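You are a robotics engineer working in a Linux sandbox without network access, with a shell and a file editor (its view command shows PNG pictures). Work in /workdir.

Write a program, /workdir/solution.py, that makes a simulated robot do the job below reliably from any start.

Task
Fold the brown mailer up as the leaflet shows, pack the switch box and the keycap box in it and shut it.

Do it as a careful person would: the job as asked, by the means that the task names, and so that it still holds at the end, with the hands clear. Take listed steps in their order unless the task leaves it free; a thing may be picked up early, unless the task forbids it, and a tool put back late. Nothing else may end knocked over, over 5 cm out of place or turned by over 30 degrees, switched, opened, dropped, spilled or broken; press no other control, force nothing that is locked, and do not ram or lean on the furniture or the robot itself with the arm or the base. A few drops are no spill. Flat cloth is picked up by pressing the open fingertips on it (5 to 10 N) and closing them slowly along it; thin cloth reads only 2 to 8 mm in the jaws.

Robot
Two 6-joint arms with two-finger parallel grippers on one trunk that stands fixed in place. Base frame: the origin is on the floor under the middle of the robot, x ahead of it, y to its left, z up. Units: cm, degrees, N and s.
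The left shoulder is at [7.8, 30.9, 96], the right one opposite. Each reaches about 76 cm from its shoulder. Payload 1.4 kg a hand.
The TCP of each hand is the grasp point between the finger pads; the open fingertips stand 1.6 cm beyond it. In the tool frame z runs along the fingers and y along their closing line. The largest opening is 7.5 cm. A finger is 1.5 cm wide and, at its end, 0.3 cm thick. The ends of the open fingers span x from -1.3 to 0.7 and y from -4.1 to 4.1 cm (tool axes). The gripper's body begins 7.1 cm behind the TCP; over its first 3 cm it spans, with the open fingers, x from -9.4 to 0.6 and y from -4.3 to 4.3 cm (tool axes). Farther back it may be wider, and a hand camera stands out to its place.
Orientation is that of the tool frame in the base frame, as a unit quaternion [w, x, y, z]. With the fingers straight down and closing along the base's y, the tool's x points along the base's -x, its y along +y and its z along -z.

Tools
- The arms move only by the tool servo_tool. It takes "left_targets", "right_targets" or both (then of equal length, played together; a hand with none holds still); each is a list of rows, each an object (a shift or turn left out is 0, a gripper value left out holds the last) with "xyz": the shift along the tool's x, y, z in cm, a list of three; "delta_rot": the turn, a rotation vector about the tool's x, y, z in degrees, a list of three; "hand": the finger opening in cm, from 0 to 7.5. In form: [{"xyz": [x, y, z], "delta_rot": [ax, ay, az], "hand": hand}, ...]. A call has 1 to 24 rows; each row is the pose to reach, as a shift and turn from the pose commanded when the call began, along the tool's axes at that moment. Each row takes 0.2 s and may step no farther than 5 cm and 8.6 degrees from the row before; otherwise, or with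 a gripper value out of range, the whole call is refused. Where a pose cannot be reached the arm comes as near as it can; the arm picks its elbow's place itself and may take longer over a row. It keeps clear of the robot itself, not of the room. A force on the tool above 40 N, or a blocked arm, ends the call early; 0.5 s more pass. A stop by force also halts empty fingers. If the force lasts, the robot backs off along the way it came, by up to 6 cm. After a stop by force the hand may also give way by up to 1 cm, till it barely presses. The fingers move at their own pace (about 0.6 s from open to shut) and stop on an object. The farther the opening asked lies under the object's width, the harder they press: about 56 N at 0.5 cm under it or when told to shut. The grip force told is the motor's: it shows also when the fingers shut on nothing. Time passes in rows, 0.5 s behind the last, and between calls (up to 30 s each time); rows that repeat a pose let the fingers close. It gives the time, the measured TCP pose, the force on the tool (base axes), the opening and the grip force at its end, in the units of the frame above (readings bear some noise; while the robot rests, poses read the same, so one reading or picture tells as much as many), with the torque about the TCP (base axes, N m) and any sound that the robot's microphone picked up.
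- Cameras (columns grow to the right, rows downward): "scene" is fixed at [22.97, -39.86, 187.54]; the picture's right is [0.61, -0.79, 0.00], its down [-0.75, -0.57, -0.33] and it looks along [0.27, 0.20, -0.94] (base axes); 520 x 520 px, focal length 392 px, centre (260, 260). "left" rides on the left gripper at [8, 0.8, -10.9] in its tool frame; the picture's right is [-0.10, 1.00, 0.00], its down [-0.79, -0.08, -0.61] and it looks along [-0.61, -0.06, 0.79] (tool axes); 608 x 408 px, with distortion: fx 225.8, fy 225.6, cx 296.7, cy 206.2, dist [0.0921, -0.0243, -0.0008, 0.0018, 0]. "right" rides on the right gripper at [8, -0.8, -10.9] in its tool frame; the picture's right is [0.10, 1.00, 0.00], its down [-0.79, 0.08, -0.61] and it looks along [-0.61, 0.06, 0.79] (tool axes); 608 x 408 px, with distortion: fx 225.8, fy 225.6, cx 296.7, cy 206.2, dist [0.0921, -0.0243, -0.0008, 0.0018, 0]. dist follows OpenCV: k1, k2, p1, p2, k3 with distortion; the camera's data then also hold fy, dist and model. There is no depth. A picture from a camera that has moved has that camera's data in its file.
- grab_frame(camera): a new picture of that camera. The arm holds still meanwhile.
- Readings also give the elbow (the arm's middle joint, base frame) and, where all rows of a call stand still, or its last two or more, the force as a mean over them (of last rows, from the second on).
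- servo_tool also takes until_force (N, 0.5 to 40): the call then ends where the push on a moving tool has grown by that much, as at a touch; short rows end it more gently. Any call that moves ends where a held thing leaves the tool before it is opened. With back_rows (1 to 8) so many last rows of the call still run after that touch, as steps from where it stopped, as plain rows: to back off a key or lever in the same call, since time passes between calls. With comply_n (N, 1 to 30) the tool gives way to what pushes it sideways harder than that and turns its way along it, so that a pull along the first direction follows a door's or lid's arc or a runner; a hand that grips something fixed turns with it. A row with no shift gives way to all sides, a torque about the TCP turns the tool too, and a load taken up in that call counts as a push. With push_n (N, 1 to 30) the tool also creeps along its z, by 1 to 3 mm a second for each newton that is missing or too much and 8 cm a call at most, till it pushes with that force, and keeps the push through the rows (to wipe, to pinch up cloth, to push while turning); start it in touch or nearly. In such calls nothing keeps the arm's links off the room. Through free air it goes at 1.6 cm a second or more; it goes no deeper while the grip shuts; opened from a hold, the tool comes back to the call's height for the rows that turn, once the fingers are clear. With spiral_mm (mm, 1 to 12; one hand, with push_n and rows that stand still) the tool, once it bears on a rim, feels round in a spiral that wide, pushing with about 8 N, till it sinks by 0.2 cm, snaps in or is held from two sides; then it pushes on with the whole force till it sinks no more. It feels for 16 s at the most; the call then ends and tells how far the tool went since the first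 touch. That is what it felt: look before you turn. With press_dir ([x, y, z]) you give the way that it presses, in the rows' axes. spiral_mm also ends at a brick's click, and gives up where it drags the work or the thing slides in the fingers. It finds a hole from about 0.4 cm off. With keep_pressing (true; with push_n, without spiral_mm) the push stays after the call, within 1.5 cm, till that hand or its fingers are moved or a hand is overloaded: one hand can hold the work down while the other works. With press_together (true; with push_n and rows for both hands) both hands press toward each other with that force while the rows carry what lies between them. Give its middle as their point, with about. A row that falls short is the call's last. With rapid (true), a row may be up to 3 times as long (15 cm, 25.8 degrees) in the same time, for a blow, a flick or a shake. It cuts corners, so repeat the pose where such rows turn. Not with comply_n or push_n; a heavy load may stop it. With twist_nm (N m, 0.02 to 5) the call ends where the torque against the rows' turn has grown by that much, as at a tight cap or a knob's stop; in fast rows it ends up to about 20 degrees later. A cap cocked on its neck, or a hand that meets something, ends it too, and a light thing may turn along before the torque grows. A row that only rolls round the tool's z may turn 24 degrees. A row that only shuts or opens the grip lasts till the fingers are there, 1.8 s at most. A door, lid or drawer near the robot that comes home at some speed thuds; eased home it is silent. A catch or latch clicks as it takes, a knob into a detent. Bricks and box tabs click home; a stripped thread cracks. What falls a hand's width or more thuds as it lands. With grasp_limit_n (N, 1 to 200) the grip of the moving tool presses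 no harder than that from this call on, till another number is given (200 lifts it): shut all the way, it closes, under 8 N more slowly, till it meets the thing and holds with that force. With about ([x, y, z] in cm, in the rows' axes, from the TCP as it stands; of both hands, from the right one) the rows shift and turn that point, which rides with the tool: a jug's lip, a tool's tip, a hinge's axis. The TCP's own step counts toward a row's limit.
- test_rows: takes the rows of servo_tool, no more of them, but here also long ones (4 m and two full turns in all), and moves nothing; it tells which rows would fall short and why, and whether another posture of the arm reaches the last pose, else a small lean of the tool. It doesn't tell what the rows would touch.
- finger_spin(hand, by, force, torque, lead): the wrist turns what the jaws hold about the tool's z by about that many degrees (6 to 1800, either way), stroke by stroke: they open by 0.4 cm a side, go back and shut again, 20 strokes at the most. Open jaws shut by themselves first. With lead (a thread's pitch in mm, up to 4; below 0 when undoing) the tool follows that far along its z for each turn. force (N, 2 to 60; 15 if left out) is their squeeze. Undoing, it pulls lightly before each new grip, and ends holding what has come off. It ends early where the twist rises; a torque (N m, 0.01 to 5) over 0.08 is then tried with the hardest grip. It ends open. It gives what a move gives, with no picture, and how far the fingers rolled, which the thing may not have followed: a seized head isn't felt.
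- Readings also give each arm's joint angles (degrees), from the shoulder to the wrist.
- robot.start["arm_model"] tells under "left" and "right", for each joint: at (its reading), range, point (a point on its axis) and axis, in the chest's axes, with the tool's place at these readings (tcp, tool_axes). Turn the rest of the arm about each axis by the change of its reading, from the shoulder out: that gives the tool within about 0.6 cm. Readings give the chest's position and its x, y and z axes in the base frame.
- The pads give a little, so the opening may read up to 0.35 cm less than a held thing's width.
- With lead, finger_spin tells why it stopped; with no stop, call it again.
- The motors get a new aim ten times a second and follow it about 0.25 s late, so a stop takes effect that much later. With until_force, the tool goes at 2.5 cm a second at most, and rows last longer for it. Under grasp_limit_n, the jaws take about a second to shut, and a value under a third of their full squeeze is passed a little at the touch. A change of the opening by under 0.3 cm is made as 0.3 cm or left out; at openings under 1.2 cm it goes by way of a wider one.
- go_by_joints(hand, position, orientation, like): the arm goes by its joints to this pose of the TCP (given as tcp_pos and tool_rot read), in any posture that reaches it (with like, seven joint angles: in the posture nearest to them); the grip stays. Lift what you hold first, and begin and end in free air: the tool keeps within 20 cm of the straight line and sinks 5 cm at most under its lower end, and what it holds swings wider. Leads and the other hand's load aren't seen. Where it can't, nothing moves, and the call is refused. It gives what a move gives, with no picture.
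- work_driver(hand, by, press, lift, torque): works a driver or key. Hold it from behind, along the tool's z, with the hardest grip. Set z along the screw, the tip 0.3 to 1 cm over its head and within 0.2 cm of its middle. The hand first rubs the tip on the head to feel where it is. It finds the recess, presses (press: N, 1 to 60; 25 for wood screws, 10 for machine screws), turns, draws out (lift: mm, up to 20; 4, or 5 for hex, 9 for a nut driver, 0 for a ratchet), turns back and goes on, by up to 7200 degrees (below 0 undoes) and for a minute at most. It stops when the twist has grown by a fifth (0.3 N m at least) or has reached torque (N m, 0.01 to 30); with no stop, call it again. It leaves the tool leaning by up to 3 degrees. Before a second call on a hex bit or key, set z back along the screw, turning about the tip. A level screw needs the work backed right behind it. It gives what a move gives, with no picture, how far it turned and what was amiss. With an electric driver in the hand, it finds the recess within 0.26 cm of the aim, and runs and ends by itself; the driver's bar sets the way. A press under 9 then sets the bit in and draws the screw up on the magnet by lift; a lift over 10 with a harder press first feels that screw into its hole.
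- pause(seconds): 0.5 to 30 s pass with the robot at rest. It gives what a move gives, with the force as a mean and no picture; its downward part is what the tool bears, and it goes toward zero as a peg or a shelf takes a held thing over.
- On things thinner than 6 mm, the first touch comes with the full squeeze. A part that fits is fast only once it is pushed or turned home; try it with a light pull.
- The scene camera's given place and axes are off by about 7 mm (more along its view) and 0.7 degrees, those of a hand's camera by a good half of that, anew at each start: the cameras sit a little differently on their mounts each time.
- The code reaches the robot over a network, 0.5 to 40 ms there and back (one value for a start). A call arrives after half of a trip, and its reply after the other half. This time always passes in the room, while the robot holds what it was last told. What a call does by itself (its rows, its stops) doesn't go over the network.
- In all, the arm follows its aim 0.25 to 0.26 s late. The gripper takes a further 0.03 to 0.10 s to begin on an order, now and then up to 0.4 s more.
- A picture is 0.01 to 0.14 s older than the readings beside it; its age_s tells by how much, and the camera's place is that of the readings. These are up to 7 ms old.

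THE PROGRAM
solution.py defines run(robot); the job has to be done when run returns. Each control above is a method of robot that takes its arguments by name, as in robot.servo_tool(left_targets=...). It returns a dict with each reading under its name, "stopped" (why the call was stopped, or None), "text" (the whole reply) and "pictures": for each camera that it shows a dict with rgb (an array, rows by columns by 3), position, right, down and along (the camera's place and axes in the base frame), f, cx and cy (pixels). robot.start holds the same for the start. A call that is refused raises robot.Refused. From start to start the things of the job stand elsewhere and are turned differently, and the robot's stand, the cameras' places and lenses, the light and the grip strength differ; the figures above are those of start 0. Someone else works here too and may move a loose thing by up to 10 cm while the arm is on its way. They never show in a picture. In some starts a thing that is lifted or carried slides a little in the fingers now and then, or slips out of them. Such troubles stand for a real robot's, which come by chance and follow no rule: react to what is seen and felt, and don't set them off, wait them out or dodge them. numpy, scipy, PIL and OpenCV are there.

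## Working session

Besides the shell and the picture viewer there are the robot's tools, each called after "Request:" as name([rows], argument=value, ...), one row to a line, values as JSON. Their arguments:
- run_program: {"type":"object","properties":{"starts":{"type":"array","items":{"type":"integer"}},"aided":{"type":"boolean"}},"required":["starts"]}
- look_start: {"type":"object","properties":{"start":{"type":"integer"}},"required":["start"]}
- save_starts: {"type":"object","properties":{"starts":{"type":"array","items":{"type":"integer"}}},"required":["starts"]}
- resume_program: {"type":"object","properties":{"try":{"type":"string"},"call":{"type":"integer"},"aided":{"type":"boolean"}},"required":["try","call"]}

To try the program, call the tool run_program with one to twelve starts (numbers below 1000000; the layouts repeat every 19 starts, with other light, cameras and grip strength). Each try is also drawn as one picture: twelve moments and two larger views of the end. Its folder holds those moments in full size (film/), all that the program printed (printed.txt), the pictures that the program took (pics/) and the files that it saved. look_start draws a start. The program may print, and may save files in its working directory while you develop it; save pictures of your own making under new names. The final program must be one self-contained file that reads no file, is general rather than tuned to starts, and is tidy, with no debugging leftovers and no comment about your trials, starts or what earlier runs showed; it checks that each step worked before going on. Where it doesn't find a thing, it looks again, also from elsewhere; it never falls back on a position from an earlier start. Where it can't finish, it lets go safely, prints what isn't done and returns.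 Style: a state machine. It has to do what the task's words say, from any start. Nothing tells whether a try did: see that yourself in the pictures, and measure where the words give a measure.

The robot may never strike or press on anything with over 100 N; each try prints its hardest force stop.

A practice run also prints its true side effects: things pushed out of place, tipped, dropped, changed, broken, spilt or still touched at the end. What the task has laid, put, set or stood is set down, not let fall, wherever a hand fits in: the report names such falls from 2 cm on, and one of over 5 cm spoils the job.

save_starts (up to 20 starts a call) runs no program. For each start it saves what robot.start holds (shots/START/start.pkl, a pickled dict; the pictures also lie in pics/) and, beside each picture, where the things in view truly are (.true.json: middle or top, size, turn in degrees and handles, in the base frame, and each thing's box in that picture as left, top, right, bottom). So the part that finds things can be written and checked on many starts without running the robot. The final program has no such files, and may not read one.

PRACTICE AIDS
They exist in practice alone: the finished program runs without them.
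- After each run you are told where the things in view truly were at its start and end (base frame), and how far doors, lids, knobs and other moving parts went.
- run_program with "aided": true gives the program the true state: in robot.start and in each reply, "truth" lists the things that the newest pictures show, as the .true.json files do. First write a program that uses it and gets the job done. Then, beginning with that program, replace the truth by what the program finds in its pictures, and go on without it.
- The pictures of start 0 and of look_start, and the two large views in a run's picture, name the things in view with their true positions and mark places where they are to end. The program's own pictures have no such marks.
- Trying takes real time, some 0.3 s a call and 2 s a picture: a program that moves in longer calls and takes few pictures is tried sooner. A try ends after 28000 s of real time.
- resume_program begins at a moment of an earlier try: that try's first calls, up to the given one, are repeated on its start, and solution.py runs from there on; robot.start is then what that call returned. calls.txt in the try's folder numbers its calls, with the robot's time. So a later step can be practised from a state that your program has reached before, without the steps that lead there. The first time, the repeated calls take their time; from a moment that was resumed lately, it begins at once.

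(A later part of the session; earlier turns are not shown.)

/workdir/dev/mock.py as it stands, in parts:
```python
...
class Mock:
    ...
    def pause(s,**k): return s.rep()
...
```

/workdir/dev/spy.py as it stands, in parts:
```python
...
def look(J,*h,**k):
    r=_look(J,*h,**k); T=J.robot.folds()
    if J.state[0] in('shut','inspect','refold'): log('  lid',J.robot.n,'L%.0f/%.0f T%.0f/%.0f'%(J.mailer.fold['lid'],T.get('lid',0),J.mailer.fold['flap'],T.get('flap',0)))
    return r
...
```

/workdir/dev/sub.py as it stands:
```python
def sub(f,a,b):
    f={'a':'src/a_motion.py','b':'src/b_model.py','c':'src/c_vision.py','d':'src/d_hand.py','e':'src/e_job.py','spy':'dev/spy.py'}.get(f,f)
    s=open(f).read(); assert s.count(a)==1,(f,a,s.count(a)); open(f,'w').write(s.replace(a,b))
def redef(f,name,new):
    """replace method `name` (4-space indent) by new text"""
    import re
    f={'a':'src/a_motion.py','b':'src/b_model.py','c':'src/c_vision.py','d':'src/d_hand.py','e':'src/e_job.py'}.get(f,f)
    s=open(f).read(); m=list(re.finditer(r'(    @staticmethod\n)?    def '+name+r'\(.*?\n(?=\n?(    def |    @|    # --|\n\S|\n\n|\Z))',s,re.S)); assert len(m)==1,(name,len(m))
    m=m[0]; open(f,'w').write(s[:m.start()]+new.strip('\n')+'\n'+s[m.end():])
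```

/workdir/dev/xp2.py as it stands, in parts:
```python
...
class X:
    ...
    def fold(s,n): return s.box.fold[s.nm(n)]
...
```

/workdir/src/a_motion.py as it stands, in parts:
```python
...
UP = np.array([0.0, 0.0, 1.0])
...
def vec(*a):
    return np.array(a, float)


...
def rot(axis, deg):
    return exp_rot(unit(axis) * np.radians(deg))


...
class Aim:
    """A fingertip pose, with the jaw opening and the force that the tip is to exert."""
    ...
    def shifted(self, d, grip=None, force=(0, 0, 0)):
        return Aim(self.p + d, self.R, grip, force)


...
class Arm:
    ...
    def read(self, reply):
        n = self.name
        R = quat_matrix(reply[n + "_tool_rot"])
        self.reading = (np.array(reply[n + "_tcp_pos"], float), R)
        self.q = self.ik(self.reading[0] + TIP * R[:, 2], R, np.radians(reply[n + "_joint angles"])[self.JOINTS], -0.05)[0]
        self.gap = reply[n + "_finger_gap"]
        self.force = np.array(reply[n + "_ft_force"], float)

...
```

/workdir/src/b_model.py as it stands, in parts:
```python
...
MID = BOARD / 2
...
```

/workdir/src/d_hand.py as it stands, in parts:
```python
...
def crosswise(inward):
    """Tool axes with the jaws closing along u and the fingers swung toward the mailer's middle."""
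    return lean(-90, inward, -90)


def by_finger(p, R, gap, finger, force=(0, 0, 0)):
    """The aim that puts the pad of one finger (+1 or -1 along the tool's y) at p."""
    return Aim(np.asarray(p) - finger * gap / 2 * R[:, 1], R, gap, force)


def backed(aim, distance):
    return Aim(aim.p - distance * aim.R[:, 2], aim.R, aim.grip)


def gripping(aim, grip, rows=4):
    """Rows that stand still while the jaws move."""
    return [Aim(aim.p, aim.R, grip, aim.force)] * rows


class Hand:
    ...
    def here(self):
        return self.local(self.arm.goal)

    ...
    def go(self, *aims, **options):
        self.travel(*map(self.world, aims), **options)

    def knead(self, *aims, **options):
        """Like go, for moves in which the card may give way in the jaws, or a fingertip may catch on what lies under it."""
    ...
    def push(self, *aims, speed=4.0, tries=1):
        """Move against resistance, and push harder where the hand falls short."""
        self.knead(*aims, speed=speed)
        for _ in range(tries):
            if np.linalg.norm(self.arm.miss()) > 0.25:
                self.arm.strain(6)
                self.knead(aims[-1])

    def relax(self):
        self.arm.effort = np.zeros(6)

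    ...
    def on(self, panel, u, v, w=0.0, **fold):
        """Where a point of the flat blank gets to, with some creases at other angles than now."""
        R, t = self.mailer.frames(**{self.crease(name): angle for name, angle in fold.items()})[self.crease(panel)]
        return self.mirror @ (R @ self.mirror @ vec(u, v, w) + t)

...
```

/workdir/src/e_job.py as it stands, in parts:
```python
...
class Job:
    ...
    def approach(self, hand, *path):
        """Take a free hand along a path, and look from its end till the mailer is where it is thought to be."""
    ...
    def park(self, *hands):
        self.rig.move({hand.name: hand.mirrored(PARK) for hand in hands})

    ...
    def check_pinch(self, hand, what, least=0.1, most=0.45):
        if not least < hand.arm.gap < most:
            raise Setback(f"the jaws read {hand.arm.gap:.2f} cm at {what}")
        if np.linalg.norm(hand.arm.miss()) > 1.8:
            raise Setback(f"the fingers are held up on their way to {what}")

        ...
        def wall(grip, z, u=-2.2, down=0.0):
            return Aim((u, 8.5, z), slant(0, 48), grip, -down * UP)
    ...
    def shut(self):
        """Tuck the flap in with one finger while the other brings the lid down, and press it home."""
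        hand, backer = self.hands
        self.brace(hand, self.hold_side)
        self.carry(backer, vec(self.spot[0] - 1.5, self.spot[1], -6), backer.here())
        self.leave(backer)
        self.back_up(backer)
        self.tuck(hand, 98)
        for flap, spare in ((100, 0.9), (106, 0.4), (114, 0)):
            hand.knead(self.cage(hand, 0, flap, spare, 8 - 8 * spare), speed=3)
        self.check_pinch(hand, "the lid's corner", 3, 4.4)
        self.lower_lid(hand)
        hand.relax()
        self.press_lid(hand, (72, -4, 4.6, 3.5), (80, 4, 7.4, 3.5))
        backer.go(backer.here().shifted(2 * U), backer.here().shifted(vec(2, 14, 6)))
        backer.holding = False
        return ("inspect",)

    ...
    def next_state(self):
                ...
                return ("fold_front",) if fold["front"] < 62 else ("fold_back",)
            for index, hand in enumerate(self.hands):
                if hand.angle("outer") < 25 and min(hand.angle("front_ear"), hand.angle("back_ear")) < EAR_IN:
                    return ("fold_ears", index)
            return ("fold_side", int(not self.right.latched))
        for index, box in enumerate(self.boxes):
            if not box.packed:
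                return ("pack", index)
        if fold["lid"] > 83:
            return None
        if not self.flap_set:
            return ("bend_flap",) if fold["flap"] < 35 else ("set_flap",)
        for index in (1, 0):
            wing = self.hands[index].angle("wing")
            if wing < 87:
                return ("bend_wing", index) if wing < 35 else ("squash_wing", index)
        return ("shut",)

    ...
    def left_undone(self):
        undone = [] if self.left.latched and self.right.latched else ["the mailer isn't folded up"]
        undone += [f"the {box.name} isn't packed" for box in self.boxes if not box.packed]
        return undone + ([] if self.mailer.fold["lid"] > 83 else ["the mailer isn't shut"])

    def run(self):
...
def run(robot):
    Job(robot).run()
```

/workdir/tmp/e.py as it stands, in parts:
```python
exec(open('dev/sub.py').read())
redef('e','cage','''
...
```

```bash
cd /workdir && cat > tmp/ed.py <<'EOF'
exec(open('dev/sub.py').read())
redef('e','press_lid','''
    @staticmethod
    def on_lid(hand, lid, force=0.0):
        """The aim of a hand whose farther finger bears on the lid, with the nearer one clear of the flap and the front wall."""
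        R = rot(V, np.interp(lid, (72, 84), (-4, 8))) @ crosswise(56)
        return by_finger(hand.on("lid", 17.6, 0, lid=lid) - 0.7 * R[:, 0], R, 4.6, 1, force * rot(V, -lid) @ -U)

    def press_home(self, hand):
        for lid, force in ((72, 4.5), (81, 5), (92, 7)):
            hand.knead(self.on_lid(hand, lid, force), speed=3)
        self.robot.pause(seconds=6)
        hand.go(hand.here().shifted(vec(0, 3, 6)))

    def press_lid(self):
        """Press home a lid whose flap is already behind the front wall."""
        hand = self.left
        self.park(self.right)
        self.approach(hand, self.on_lid(hand, hand.angle("lid")).shifted(vec(0, 7, 7), 4.6))
        hand.go(self.on_lid(hand, hand.angle("lid")).shifted(2.5 * UP), settle=True)
        self.press_home(hand)
        return ("inspect",)

    def guide_flap(self):
        """Pinch the flap of a half-shut lid and lead it in behind the front wall, where the other hand's finger keeps it."""
        presser, hand = self.hands

        def flap(lid, angle, grip=0, v=5.7, r=3.3, clear=0.0):
            R = rot(V, 180 - lid - angle) @ crosswise(68)
            return Aim(hand.on("flap", 20.93 + r, v, MID - clear, lid=lid, flap=angle), R, grip)
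        self.park(presser)
        self.approach(hand, flap(hand.angle("lid"), hand.angle("flap"), 2.6, 16))
        lid, angle = hand.angle("lid"), hand.angle("flap")
        hand.go(flap(lid, angle, 2.6, 9.5, clear=0.5), settle=True)
        hand.go(flap(lid, angle, 2.6, clear=0.5), *gripping(flap(lid, angle), 0), speed=4)
        self.check_pinch(hand, "the tuck flap")
        for lid, angle in ((38, 90), (42, 110), (55, 110), (67, 109)):
            hand.push(flap(lid, angle), speed=3)
        presser.go(self.on_lid(presser, 67).shifted(vec(0, 7, 7), 4.6), self.on_lid(presser, 67).shifted(2 * UP), settle=True)
        presser.knead(self.on_lid(presser, 67, 3), speed=3)
        hand.relax()
        hand.knead(*gripping(flap(67, 109, clear=0.4), 1.3, 3), backed(flap(67, 109, 1.3, clear=0.4), 4), speed=4)
        hand.go(backed(flap(67, 109, 1.3), 10))
        self.press_home(presser)
        return ("inspect",)
''')
sub('e','''        self.press_lid(hand, (72, -4, 4.6, 3.5), (80, 4, 7.4, 3.5))''','''        self.press_home(hand)''')
sub('e','''        if fold["lid"] > 83:
            return None
''','''        if fold["lid"] > 85:
            return None
        if fold["lid"] > 22:
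            return ("press_lid",) if fold["lid"] > 62 and fold["flap"] > 84 else ("guide_flap",)
''')
sub('e','self.mailer.fold["lid"] > 83','self.mailer.fold["lid"] > 85')
EOF
python3 tmp/ed.py && grep -n "^== " runs/110_start110/log.txt | tail -5;  grep -n "^== " runs/116_start107/log.txt; grep -n "^== " runs/120_start102/log.txt | head -3
```

```text
94:== shut call 474 t808 M46.0,1.3,1 B=90 be-=90 T=73 F=90 fe-=90 i-=93 o+=90 o-=90 w+=101 w-=101
97:== shut call 510 t853 M47.0,2.1,1 B=91 be+=90 T=60 F=91 fe+=90 i+=92 L=52 o+=90 w+=100 w-=100
100:== shut call 534 t885 M48.9,2.5,3 B=91 be+=90 T=61 F=91 fe+=90 i+=92 L=52 o+=90 w+=100 w-=100
103:== shut call 559 t918 M51.1,2.8,2 B=91 be+=90 T=61 F=91 fe+=90 i+=92 L=52 o+=90 w+=100 w-=100
106:== recover call 566 t928 M55.0,-1.3,-1 B=91 be+=90 T=74 F=91 fe-=90 i+=92 i-=93 L=52 o+=90 w+=100 w-=100
1:== shut call 465 t787 M46.1,0.0,2 B=91 be-=90 T=72 F=90 fe-=90 i-=93 o-=90 t+=87 t-=88 w+=101 w-=100
20:== inspect call 509 t832 M49.8,1.3,3 B=91 be+=90 T=63 F=90 fe+=90 i+=92 L=51 o+=90 w+=101 w-=100
23:== shut call 512 t834 M49.8,1.3,3 be-=90 T=63 fe+=90 fe-=90 i+=92 i-=92 o+=90 o-=90 w+=101 w-=100
29:== recover call 532 t856 M52.5,1.3,1 B=91 be+=90 T=70 F=90 fe+=90 i+=92 L=59 o+=90 w+=101 w-=100
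31:== shut call 543 t872 M52.3,1.4,1 fe+=90 fe-=90 o+=90 w+=101 w-=100
40:== inspect call 576 t910 M58.1,1.2,-8 B=91 be+=90 T=61 F=91 fe+=90 i+=92 L=52 o+=90 w+=100 w-=100
43:== shut call 579 t912 M58.1,1.2,-8 be-=90 T=61 fe+=90 fe-=90 i+=92 i-=93 o+=90 o-=90 w+=100 w-=100
47:== recover call 596 t932 M60.4,0.8,-10 B=91 be+=90 T=70 F=91 fe+=90 i+=92 L=60 o+=90 w+=100 w-=100
49:== shut call 607 t948 M60.1,1.0,-9 T=71 fe+=90 fe-=90 o-=90 w-=100
1:== shut call 457 t775 M47.7,0.4,2 B=90 T=73 F=90 fe-=90 i+=92 i-=95 o+=90 o-=90 t+=88 t-=86 w+=101 w-=101
6:== inspect call 498 t825 M42.4,1.2,-8 B=91 be+=90 T=104 F=89 i+=92 i-=95 L=68 o+=90 w+=100 w-=100
9:== shut call 501 t828 M42.4,1.2,-8 B=91 T=104 F=89 i+=92 L=68 o+=90 o-=90 w+=100 w-=100
```

```bash
cd /workdir && cat > dev/xi.py <<'EOF'

def XP(J):
    J.state=("inspect",); J.tries={}
    J.run()
EOF
python3 - <<'EOF'
exec(open('dev/sub.py').read())
sub('spy',"in('shut','inspect','refold')","in('shut','inspect','guide_flap','press_lid')")
EOF
for s in 101 102 108; do grep -n "^== " runs/110_start$s/log.txt | tail -3; done; dev/mk 0 "recover" runs/116_start107/st509.st,runs/110_start110/st510.st,runs/120_start102/st498.st dev/xi.py
```

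```text
104:== recover call 557 t895 M52.3,-1.7,-4 B=91 be+=90 T=74 F=91 fe+=90 fe-=90 i+=92 L=52 o+=90 w+=100 w-=100
107:== shut call 566 t909 M52.3,-1.7,-4 be-=90 i-=94 o-=90 w-=100
110:== recover call 574 t919 M55.4,0.7,2 B=91 be-=90 T=74 F=91 fe+=90 i+=92 i-=94 L=52 o-=90 w+=100 w-=100
101:== recover call 532 t870 M52.0,-2.8,4 B=91 be+=90 T=74 F=91 fe+=90 fe-=90 i+=92 L=51 o+=90 w+=100 w-=100
104:== shut call 541 t882 M52.0,-2.8,4 T=74 fe-=90 i-=95 o-=90 w+=100 w-=100
107:== recover call 550 t893 M56.3,-6.4,-2 B=91 be+=89 T=74 F=91 fe+=90 fe-=90 i+=92 i-=95 L=51 o+=90 w+=100 w-=100
105:== recover call 544 t898 M54.7,5.4,4 B=91 be-=90 T=74 F=91 fe+=90 fe-=90 i-=94 L=52 o-=90 w+=101 w-=101
108:== shut call 553 t911 M54.7,5.4,4 fe+=90 i+=92 o+=90 w+=101
111:== recover call 562 t922 M58.6,2.4,-1 B=91 be+=89 T=74 F=91 fe+=90 fe-=90 i+=92 L=52 o+=90 w+=101 w-=101
```

Request:
resume_program(try="116_start107", call=509, aided=true)

```text
start 107: the program ran to its end; ended at 885 s after 34 calls; force stops 0; side effects: none; picture: runs/124_start107/film.png
truly, at the start (base frame, cm): brown mailer middle [48.3, 6.9, 74.1], turned -112.0 degrees; switch box middle [53.3, 37.1, 74.8], turned -90.0 degrees; brown mailer inside top [48.7, 6.8, 74.3], turned -112.0 degrees; keycap box middle [52.7, -15.3, 74.8], turned 132.0 degrees; folded teal t-shirt middle [56.4, -42.6, 76.9], turned -89.0 degrees; folded black t-shirt middle [58.1, -42.1, 74.9], turned -91.0 degrees; screen spray middle [44.0, 55.6, 79.5], turned -90.0 degrees; air blower middle [43.5, 62.3, 79.8], turned -90.0 degrees; red lens brush middle [43.0, 68.8, 78.8], turned -90.0 degrees; putty pot middle [52.5, 58.3, 76.9], turned -90.0 degrees; swab tube middle [52.0, 70.6, 78.5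], turned -90.0 degrees; brown mailer right inner wall middle [41.5, -9.9, 74.1], turned to -0.0 degrees (shut 90.0, open 0.0)
truly, at the end (base frame, cm): keycap box middle [56.1, 2.1, 76.7], turned -99.0 degrees; folded teal t-shirt middle [56.4, -42.6, 76.9], turned -89.0 degrees; folded black t-shirt middle [58.1, -42.1, 74.9], turned -91.0 degrees; brown mailer left lid wing middle [53.0, 9.6, 80.5], turned to 100.5 degrees (shut 90.0, open 0.0); brown mailer left wall top middle [54.9, 10.5, 80.3], turned to 86.8 degrees (shut 90.0, open 0.0); brown mailer right wall top middle [52.2, -6.3, 80.3], turned to 86.7 degrees (shut 90.0, open 0.0); brown mailer right lid wing middle [50.6, -4.9, 80.5], turned to 100.6 degrees (shut 90.0, open 0.0); brown mailer right outer wall middle [55.0, -7.1, 79.7], turned to 89.5 degrees (shut 90.0, open 0.0); brown mailer left outer wall middle [57.8, 10.3, 79.7], turned to 89.5 degrees (shut 90.0, open 0.0); brown mailer lid middle [50.6, 2.5, 82.2], turned to 46.9 degrees (shut 90.0, open 0.0); brown mailer tuck flap middle [47.0, 3.1, 76.6], turned to 58.7 degrees (shut 90.0, open 0.0); brown mailer back wall middle [57.3, 1.5, 84.7], turned to 91.1 degrees (shut 90.0, open 0.0); cleaning caddy middle [53.3, 62.8, 75.2], turned -90.0 degrees
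truly, parts that move: brown mailer right inner wall turns from 90 (shut) to 0 (open) degrees: -0 at the start, -0 to 92.6 on the way, 92.6 at the end; brown mailer right front ear turns from 90 (shut) to 0 (open) degrees: 89.5 at the start, 89.4 to 89.5 on the way, 89.5 at the end; brown mailer right wall top turns from 90 (shut) to 0 (open) degrees: 87.9 at the start, 86.7 to 87.9 on the way, 86.7 at the end; brown mailer right outer wall turns from 90 (shut) to 0 (open) degrees: 89.6 at the start, 89.5 to 89.6 on the way, 89.5 at the end; brown mailer right lid wing turns from 90 (shut) to 0 (open) degrees: 100.5 at the start, 100.4 to 107.5 on the way, 100.6 at the end; brown mailer front wall turns from 90 (shut) to 0 (open) degrees: 90 at the start, 90 to 90.5 on the way, 90.3 at the end; brown mailer back wall turns from 90 (shut) to 0 (open) degrees: 90.6 at the start, 90.2 to 91.3 on the way, 91.1 at the end; brown mailer lid turns from 90 (shut) to 0 (open) degrees: 0.6 at the start, 0.6 to 83.9 on the way, 46.9 at the end
inspect: the mailer isn't to be seen
Not done: the mailer isn't shut
```

```bash
cd /workdir && for r in 124_start107; do cut -c1-150 runs/$r/log.txt; cut -c1-130 runs/$r/trace.txt | head -60; done
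```

```text
== inspect call 509 t832 M49.8,1.3,3 B=91 T=63 F=90 fe-=90 i+=92 i-=92 L=51 o+=90 o-=90 t+=87 t-=87 w+=101 w-=100
  look 512 lr q0.99 d0.0,0.1,-0.3 i-99/92 t-80/87 t+80/87 i+99/92
  lid 512 L55/51 T59/63
== guide_flap call 512 t833 M49.8,1.3,3 B=91 T=63 F=90 i+=92 i-=92 L=51 o+=90 o-=90 w+=101 w-=100
  look 516 r q0.91 d0.0,-0.2,-0.8 i-99/92 t-80/87 t+80/87 i+99/92 w-106/100 T58/63
  lid 516 L55/51 T58/63
== inspect call 535 t872 M59.2,1.1,-9 t79 B=91 T=59 F=90 i+=92 i-=93 L=47 o+=90 o-=90 w+=100 w-=101
  look 538 lr q0.20 d-8.0,-0.2,14.7! i-99/93 t-80/87 t+80/87 w-106/101 L20/47! T92/59!
  look 538 lr q0.45 d-3.2,0.1,-43.2! i-99/93 t-80/87 t+80/87 w-106/101 L59/47! T88/59!
  look 538 lr q0.30 d-3.9,1.8,87.1! i-99/93 t-80/87 t+80/87 w-106/101 L52/47
  look 538 lr q0.35 d-5.3,0.9,-7.7! i-99/93 t-80/87 t+80/87 w-106/101
  look 538 lr q0.29 d-4.2,-0.5,152.5! i-99/93 t-80/87 t+80/87 w-106/101 L66/47! T71/59!
  look 538 lr q0.45 d-3.2,0.1,-43.2! i-99/93 t-80/87 t+80/87 w-106/101 L59/47! T88/59!
  look 538 lr q0.55 d-6.8,1.2,180.0! i-99/93 t-80/87 t+80/87 w-106/101 L56/47 T90/59!
  SAY 538 inspect: the mailer isn't to be seen
== recover call 538 t873 M59.2,1.1,-9 t79 B=91 T=59 F=90 i-=93 L=47 o+=90 o-=90 w+=100 w-=101
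  SAY 543 Not done: the mailer isn't shut
END 543 M59.2,1.1,-9 t79 i-=93 o+=90 o-=90 w+=100 w-=101 swi 57.9,2.2,76.7 key 56.1,2.1,76.7
510 inspect:1794   l(-7.0,17.0,15.9) e(0.0,0.0,-0.1) g7.35 r(-7.0,17.0,15.9) e(-0.0,0.0,-0.1) g7.50 M49.8,1.3,3
511 look:933 grab  M49.8,1.3,3
512 look:933 grab  M49.8,1.3,3
513 park:965   l(-15.7,34.4,22.0) e(0.0,-0.0,0.0) g7.35 M49.8,1.3,3
514 approach:957   r(-6.0,15.9,10.7) e(-0.1,-0.1,0.2) g2.65 M49.8,1.3,3
515 approach:958 go_b  M49.8,1.3,3
516 look:933 grab  M49.8,1.3,3
517 guide_flap:1779   r(-6.2,9.4,10.7) e(-0.0,-0.1,-0.2) g2.65 M49.8,1.3,3
518 guide_flap:1779   r(-6.3,9.4,10.9) e(-0.1,-0.1,-0.0) g2.65 M49.8,1.3,3
519 guide_flap:1780   r(-5.8,5.5,10.5) e(0.1,-0.2,0.0) g0.23 M50.6,1.5,0 t1 T=60 L=54 w-=103
520 guide_flap:1783   r(-3.5,5.8,12.0) e(-0.1,0.1,0.1) g0.20 M56.4,1.3,2 t26 L=43
521 guide_flap:1783   r(-3.3,6.0,10.0) e(-0.3,0.3,-0.5) g0.20 M59.1,1.7,3 t48
522 guide_flap:1783   r(-3.2,5.9,10.0) e(-0.3,0.2,-0.5) g0.20 M59.1,1.7,3 t48
523 guide_flap:1783   r(-3.8,5.6,8.5) e(-0.0,-0.1,-0.1) g0.20 M59.3,2.1,3 t61 w-=105
524 guide_flap:1783   r(-4.2,5.7,6.6) e(-0.1,0.0,-0.0) g0.20 M58.9,2.0,2 t71
525 guide_flap:1784   l(-3.1,-0.6,11.6) e(0.0,-0.2,0.4) g4.55 M58.9,1.9,2 t69 T=63
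526 guide_flap:1784   l(-2.8,-0.5,11.6) e(0.3,-0.1,0.4) g4.55 M58.8,1.8,2 t69
527 guide_flap:1784   l(-3.1,-0.5,11.3) e(-0.0,-0.1,0.1) g4.55 M58.8,1.7,2 t69
528 guide_flap:1785   l(-3.6,-1.0,10.4) e(-0.4,-0.6,1.2) g4.55 M59.0,1.4,1 t67 w-=108
529 guide_flap:1787   r(-4.0,9.4,8.5) e(0.5,0.0,0.3) g1.30 M59.0,1.1,-9 t80 L=47 w-=101
530 guide_flap:1788   r(-3.9,15.1,10.3) e(0.0,0.2,-0.1) g1.30 M59.0,1.1,-9 t80
531 press_home:1756   l(-5.0,0.2,6.8) e(-1.6,0.6,-1.8) g4.55 M59.0,1.1,-9 t80
532 press_home:1756   l(-4.5,0.3,7.2) e(-1.0,0.7,-0.8) g4.55 M59.1,1.1,-9 t79
533 press_home:1756   l(-3.3,-0.0,7.1) e(0.2,0.4,0.2) g4.55 M59.7,1.0,-9 t73 T=43 L=56
534 press_home:1757 paus  M59.8,1.0,-9 t72 T=39
535 press_home:1758   l(-3.5,2.6,13.0) e(0.1,0.0,0.1) g4.55 M59.2,1.1,-9 t79 T=59 L=47
536 inspect:1794   l(-7.1,17.0,15.8) e(-0.1,0.0,-0.2) g7.45 r(-7.1,17.0,16.1) e(-0.1,-0.0,0.1) g7.47 M59.2,1.1,-9 t79
537 look:933 grab  M59.2,1.1,-9 t79
538 look:933 grab  M59.2,1.1,-9 t79
539 let_go:972   l(-9.2,23.9,22.8) e(0.0,0.1,-0.1) g7.45 M59.2,1.1,-9 t79
540 withdraw:1817   l(-9.2,23.9,22.8) e(-0.0,0.1,-0.2) g7.45 M59.2,1.1,-9 t79
541 let_go:972   r(-9.3,23.9,23.0) e(-0.1,0.1,0.1) g7.47 M59.2,1.1,-9 t79
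542 withdraw:1817   r(-9.3,24.0,23.0) e(-0.1,0.1,0.1) g7.47 M59.2,1.1,-9 t79
543 park:965   l(-16.1,34.6,21.9) e(-0.0,-0.1,-0.1) g7.45 r(-17.9,35.2,22.1) e(-0.1,-0.1,0.1) g7.47 M59.2,1.1,-9 t79
```

```bash
cd /workdir && wc -l src/* && sed -n 740,1100p src/e_job.py
```

```text
  269 src/a_motion.py
  141 src/b_model.py
  349 src/c_vision.py
  128 src/d_hand.py
 1023 src/e_job.py
 1910 total
        hand, R = self.hands[index], crosswise(70)

        def sweep(angle, force=0.0):
            p, ahead = (hand.on("wing", 14.8, 10.7, -0.6, wing=a) for a in (angle, angle + 1))
            return by_finger(p, R, 5, -1, force * unit(ahead - p))

        def astride(grip, behind, force=0.0):
            return by_finger(hand.on("wing", 14.8, 10, MID, wing=180) + behind * U, R, grip, 1, -force * V)
        self.brace(hand, self.hold_side)
        self.approach(hand, sweep(hand.angle("wing")).shifted(vec(0, 8.5, 2), 5))
        start = hand.angle("wing")
        hand.go(sweep(start).shifted(2.5 * V), settle=True)
        for angle in np.linspace(start, 135, 5):
            hand.push(sweep(angle, min(0.5 + (angle - start) / 15, 3.5)))
        hand.go(astride(4, 0.5, 3.5), astride(3, 0.3, 3.5), speed=4)
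        hand.relax()
        hand.go(*(astride(grip, 0.1, 3 * min(grip, 1)) for grip in (2, 1, 0.5, 0, 0, 0)))
        self.check_pinch(hand, "the lid and its wing", 0.28, 1.1)
        self.robot.pause(seconds=4)
        hand.knead(*(astride(grip, 0.6) for grip in (1.5, 3, 4.5, 6, 7, 7)))
        hand.go(astride(7, 0.6).shifted(7 * V), astride(7, 0.6).shifted(vec(0, 13, 3)), speed=12)
        hand.expect(4, wing=101)
        self.look(hand)

    def bend_flap(self):
        """Pinch the tuck flap from the side and swing it over."""
        hand = self.right

        def flap(angle, lid, grip=0, force=0.0):
            return Aim(hand.on("flap", 23.6, 4.4, MID, flap=angle, lid=lid), rot(V, 2 - angle - lid) @ crosswise(66), grip, (force, 0, 0))
        self.brace(hand, self.hold_lid)
        self.approach(hand, backed(flap(hand.angle("flap"), hand.angle("lid"), 4), 12))
        start, lid = hand.angle("flap"), hand.angle("lid")
        hand.go(backed(flap(start, lid, 4), 7), settle=True)
        hand.go(flap(start, lid, 4), *gripping(flap(start, lid), 0), speed=8)
        self.check_pinch(hand, "the tuck flap")
        hand.go(*(flap(angle, -angle / 12, force=min(angle / 20, 2)) for angle in np.linspace(start, 102, 8)[1:]), speed=4)
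        self.robot.pause(seconds=12)
        hand.go(flap(85, -4), flap(60, 0), *gripping(flap(60, 0), 3, 3), backed(flap(60, 0, 3), 8), speed=8)
        hand.expect(6, flap=52)

    @staticmethod
    def tucking(hand, angle, force=0.0):
        """The aim of a hand whose nearer finger bears on the flap, with the other one behind the lid."""
        R = crosswise(56)
        return by_finger(hand.on("flap", 24.7, 0, flap=angle) - 0.7 * R[:, 0], R, 5, -1, force * rot(V, -angle) @ -U)

    def tuck(self, hand, most):
        """Push the flap down to past square."""
        self.approach(hand, self.tucking(hand, hand.angle("flap")).shifted(vec(0, 7, 4), 5))
        start = hand.angle("flap")
        hand.go(self.tucking(hand, start).shifted(2.5 * UP), settle=True)
        for angle in np.linspace(start, most, 4):
            hand.push(self.tucking(hand, angle, min(0.5 + (angle - start) / 14, 4)))

    def set_flap(self):
        """Hold the flap well over for a while, so that it gives more easily when the lid is shut."""
        hand = self.right
        self.brace(hand, self.hold_lid)
        self.tuck(hand, 120)
        self.robot.pause(seconds=12)
        hand.relax()
        hand.go(self.tucking(hand, 90), self.tucking(hand, 60), self.tucking(hand, 60).shifted(vec(0, 7, 4)), speed=10)
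        hand.expect(6, flap=73)
        self.look(hand)
        self.flap_set = hand.angle("flap") > 62

    @staticmethod
    def cage(hand, lid, flap=114, spare=0.0, torque=0.0, tight=0.0):
        """The aim of a hand with one fingertip on the flap and the other on the lid, or spare behind it.

        The places are so chosen that the jaws keep their gap while the lid turns. torque is to bend the lid over;
        tight draws the hand toward the lid's hinge, which folds the flap farther in.
        """
        behind, ahead = (np.interp(lid, (0, 20, 45, 70), cm) for cm in ((1.4, 2.2, 3.0, 3.55), (3.92, 3.83, 3.47, 2.9)))
        back = hand.on("lid", 20.93 - behind, 0, -spare, lid=lid)
        du, _, dz = back - hand.on("flap", 20.93 + ahead, 0, lid=lid, flap=flap)
        R, axes = rot(V, np.degrees(np.arctan2(-dz, du))) @ crosswise(56), rot(V, -lid)
        force = axes @ (torque / (9.93 - behind) * -U + (flap - 75) / 11 * rot(V, -flap) @ -U)
        aim = by_finger(back - 0.7 * R[:, 0] - tight * axes @ UP, R, np.hypot(du, dz), 1, force)
        return aim.shifted(0, None, force) if lid else aim

    def back_up(self, hand):
        """Lay the fingers behind the back wall, so that the mailer can't slide away."""
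        def behind(u, v=1.5, z=4.4):
            return Aim((u, v, z), slant(62, -3), 0)
        self.approach(hand, BESIDE)
        hand.go(behind(8.5, 16, 9), behind(7.5), settle=True)
        hand.go(behind(5.7), speed=3)
        hand.holding = True

    def lower_lid(self, hand):
        """Bring the caged lid down till the flap is behind the front wall."""
        for lid, torque in ((12, 32), (24, 34), (35, 32)):
            hand.push(self.cage(hand, lid, torque=torque), speed=3)
        for tight in (0.2, 0.5, 0.8):
            hand.relax()
            hand.push(self.cage(hand, 46, torque=28, tight=tight), speed=3)
            hand.push(*(self.cage(hand, lid, torque=27, tight=tight) for lid in (57, 68)), speed=3, tries=2)
            if hand.arm.miss()[2] > -0.5 - 0.4 * tight:
                return
        raise Setback("the flap doesn't go in behind the front wall")

    def shut(self):
        """Tuck the flap in with one finger while the other brings the lid down, and press it home."""
        hand, backer = self.hands
        self.brace(hand, self.hold_side)
        self.carry(backer, vec(self.spot[0] - 1.5, self.spot[1], -6), backer.here())
        self.leave(backer)
        self.back_up(backer)
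        self.tuck(hand, 98)
        for flap, spare in ((100, 0.9), (106, 0.4), (114, 0)):
            hand.knead(self.cage(hand, 0, flap, spare, 8 - 8 * spare), speed=3)
        self.check_pinch(hand, "the lid's corner", 3, 4.4)
        self.lower_lid(hand)
        hand.relax()
        self.press_home(hand)
        backer.go(backer.here().shifted(2 * U), backer.here().shifted(vec(2, 14, 6)))
        backer.holding = False
        return ("inspect",)

    @staticmethod
    def on_lid(hand, lid, force=0.0):
        """The aim of a hand whose farther finger bears on the lid, with the nearer one clear of the flap and the front wall."""
        R = rot(V, np.interp(lid, (72, 84), (-4, 8))) @ crosswise(56)
        return by_finger(hand.on("lid", 17.6, 0, lid=lid) - 0.7 * R[:, 0], R, 4.6, 1, force * rot(V, -lid) @ -U)

    def press_home(self, hand):
        for lid, force in ((72, 4.5), (81, 5), (92, 7)):
            hand.knead(self.on_lid(hand, lid, force), speed=3)
        self.robot.pause(seconds=6)
        hand.go(hand.here().shifted(vec(0, 3, 6)))

    def press_lid(self):
        """Press home a lid whose flap is already behind the front wall."""
        hand = self.left
        self.park(self.right)
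        self.approach(hand, self.on_lid(hand, hand.angle("lid")).shifted(vec(0, 7, 7), 4.6))
        hand.go(self.on_lid(hand, hand.angle("lid")).shifted(2.5 * UP), settle=True)
        self.press_home(hand)
        return ("inspect",)

    def guide_flap(self):
        """Pinch the flap of a half-shut lid and lead it in behind the front wall, where the other hand's finger keeps it."""
        presser, hand = self.hands

        def flap(lid, angle, grip=0, v=5.7, r=3.3, clear=0.0):
            R = rot(V, 180 - lid - angle) @ crosswise(68)
            return Aim(hand.on("flap", 20.93 + r, v, MID - clear, lid=lid, flap=angle), R, grip)
        self.park(presser)
        self.approach(hand, flap(hand.angle("lid"), hand.angle("flap"), 2.6, 16))
        lid, angle = hand.angle("lid"), hand.angle("flap")
        hand.go(flap(lid, angle, 2.6, 9.5, clear=0.5), settle=True)
        hand.go(flap(lid, angle, 2.6, clear=0.5), *gripping(flap(lid, angle), 0), speed=4)
        self.check_pinch(hand, "the tuck flap")
        for lid, angle in ((38, 90), (42, 110), (55, 110), (67, 109)):
            hand.push(flap(lid, angle), speed=3)
        presser.go(self.on_lid(presser, 67).shifted(vec(0, 7, 7), 4.6), self.on_lid(presser, 67).shifted(2 * UP), settle=True)
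        presser.knead(self.on_lid(presser, 67, 3), speed=3)
        hand.relax()
        hand.knead(*gripping(flap(67, 109, clear=0.4), 1.3, 3), backed(flap(67, 109, 1.3, clear=0.4), 4), speed=4)
        hand.go(backed(flap(67, 109, 1.3), 10))
        self.press_home(presser)
        return ("inspect",)

    def inspect(self):
        """See from both sides, and from low down, how the lid has come to rest."""
        self.rig.move({hand.name: hand.world(WATCH) for hand in self.hands})
        self.left.expect(30, lid=70)
        self.left.expect(8, flap=84)
        self.look(*self.hands)

    # ------------------------------------------------------------ after a setback

    def withdraw(self, hand):
        """Get a hand out of whatever it was doing; a box in its jaws goes back to where it was taken from."""
        hand.relax()
        box, here = hand.box, hand.arm.pose()
        if box and box.fits(hand.arm.gap):
            if np.linalg.norm(here.p[:2] - box.pose[:2]) > 2:
                way = self.way_in(box, hand) if box.astray else [self.box_grip(box, box.pose, 7)]
                nearest = np.argmin([np.linalg.norm(aim.p - here.p) for aim in way])
                hand.travel(Aim((*here.p[:2], TABLE + 9), here.R), *way[nearest::-1], speed=10)
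            self.set_down(box, hand, self.box_grip(box, box.pose, -0.1), anyhow=True)
        elif box:
            self.rig.move({hand.name: gripping(here, min(max(hand.arm.gap, box.width) + 0.7, 7.5))}, grasp_limit_n=200)
            hand.box = None
            hand.travel(here.shifted(8 * UP))
        elif np.linalg.norm(here.p - hand.mirrored(PARK).p) > 3 and here.p[2] < TABLE + 24:
            self.let_go(hand)
            hand.travel(hand.arm.goal.shifted(np.clip(TABLE + 20 - hand.arm.goal.p[2], 0, 10) * UP))

    def clear_hands(self):
        for hand in sorted(self.hands, key=lambda hand: hand.holding):
            self.withdraw(hand)
        self.park(*self.hands)

    def recover(self):
        """Let go of everything, and see afresh how the mailer lies."""
        self.clear_hands()
        if self.spot is None:
            return ("survey",)
        self.overlook(self.tries[self.state])
        for name in HANDS:
            self.rig.anchor(name)
        self.look(*self.hands, slack=(3, 3, 10))
        self.park(*self.hands)
        self.tries[self.state] = 0

    def unsettle(self, name, index=0):
        """Doubt the creases that a step may have left at any angle."""
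        hand = self.hands[index]
        for crease in self.WORKED.get(name, ()):
            if not (hand.latched and crease.endswith("ear")):
                hand.expect(22, **{crease: np.clip(hand.angle(crease), 25, 75)})

    # ------------------------------------------------------------ the state machine

    def next_state(self):
        """The first step that isn't done, by what is known of the mailer and the boxes."""
        mailer, fold = self.mailer, self.mailer.fold
        if not self.cleared:
            return ("clear_table",)
        for index, hand in enumerate(self.hands):
            if hand.side_closed() and not (hand.seated or hand.holding):
                return ("seat_side", index)
        if not (self.left.latched and self.right.latched):
            if fold["front"] < 18:
                off = np.abs(mailer.pose - (*self.spot, -5) - (0.5, 0, 0))
                return ("place",) if (off > (3, 4, 15)).any() else ("lift_front",)
            if fold["back"] < 55:
                return ("fold_front",) if fold["front"] < 62 else ("fold_back",)
            for index, hand in enumerate(self.hands):
                if hand.angle("outer") < 25 and min(hand.angle("front_ear"), hand.angle("back_ear")) < EAR_IN:
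                    return ("fold_ears", index)
            return ("fold_side", int(not self.right.latched))
        for index, box in enumerate(self.boxes):
            if not box.packed:
                return ("pack", index)
        if fold["lid"] > 85:
            return None
        if fold["lid"] > 22:
            return ("press_lid",) if fold["lid"] > 62 and fold["flap"] > 84 else ("guide_flap",)
        if not self.flap_set:
            return ("bend_flap",) if fold["flap"] < 35 else ("set_flap",)
        for index in (1, 0):
            wing = self.hands[index].angle("wing")
            if wing < 87:
                return ("bend_wing", index) if wing < 35 else ("squash_wing", index)
        return ("shut",)

    def step(self):
        state = name, *arguments = self.state
        self.tries[state] = self.tries.get(state, 0) + 1
        if self.tries[state] > self.TRIES.get(name, 4):
            self.state = None
            return
        try:
            self.state = getattr(self, name)(*arguments) or self.next_state()
        except (Setback, Blocked, self.robot.Refused) as trouble:
            print(f"{name}: {trouble}")
            self.unsettle(*state)
            self.state = ("recover",)

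    def left_undone(self):
        undone = [] if self.left.latched and self.right.latched else ["the mailer isn't folded up"]
        undone += [f"the {box.name} isn't packed" for box in self.boxes if not box.packed]
        return undone + ([] if self.mailer.fold["lid"] > 85 else ["the mailer isn't shut"])

    def run(self):
        while self.state:
            self.step()
        for _ in range(3):
            try:
                self.clear_hands()
                break
            except (Setback, Blocked, self.robot.Refused) as trouble:
                print(f"clearing the hands: {trouble}")
        undone = self.left_undone()
        print("Not done: " + "; ".join(undone) if undone else "Done: the mailer is folded, packed and shut.")


def run(robot):
    Job(robot).run()
```

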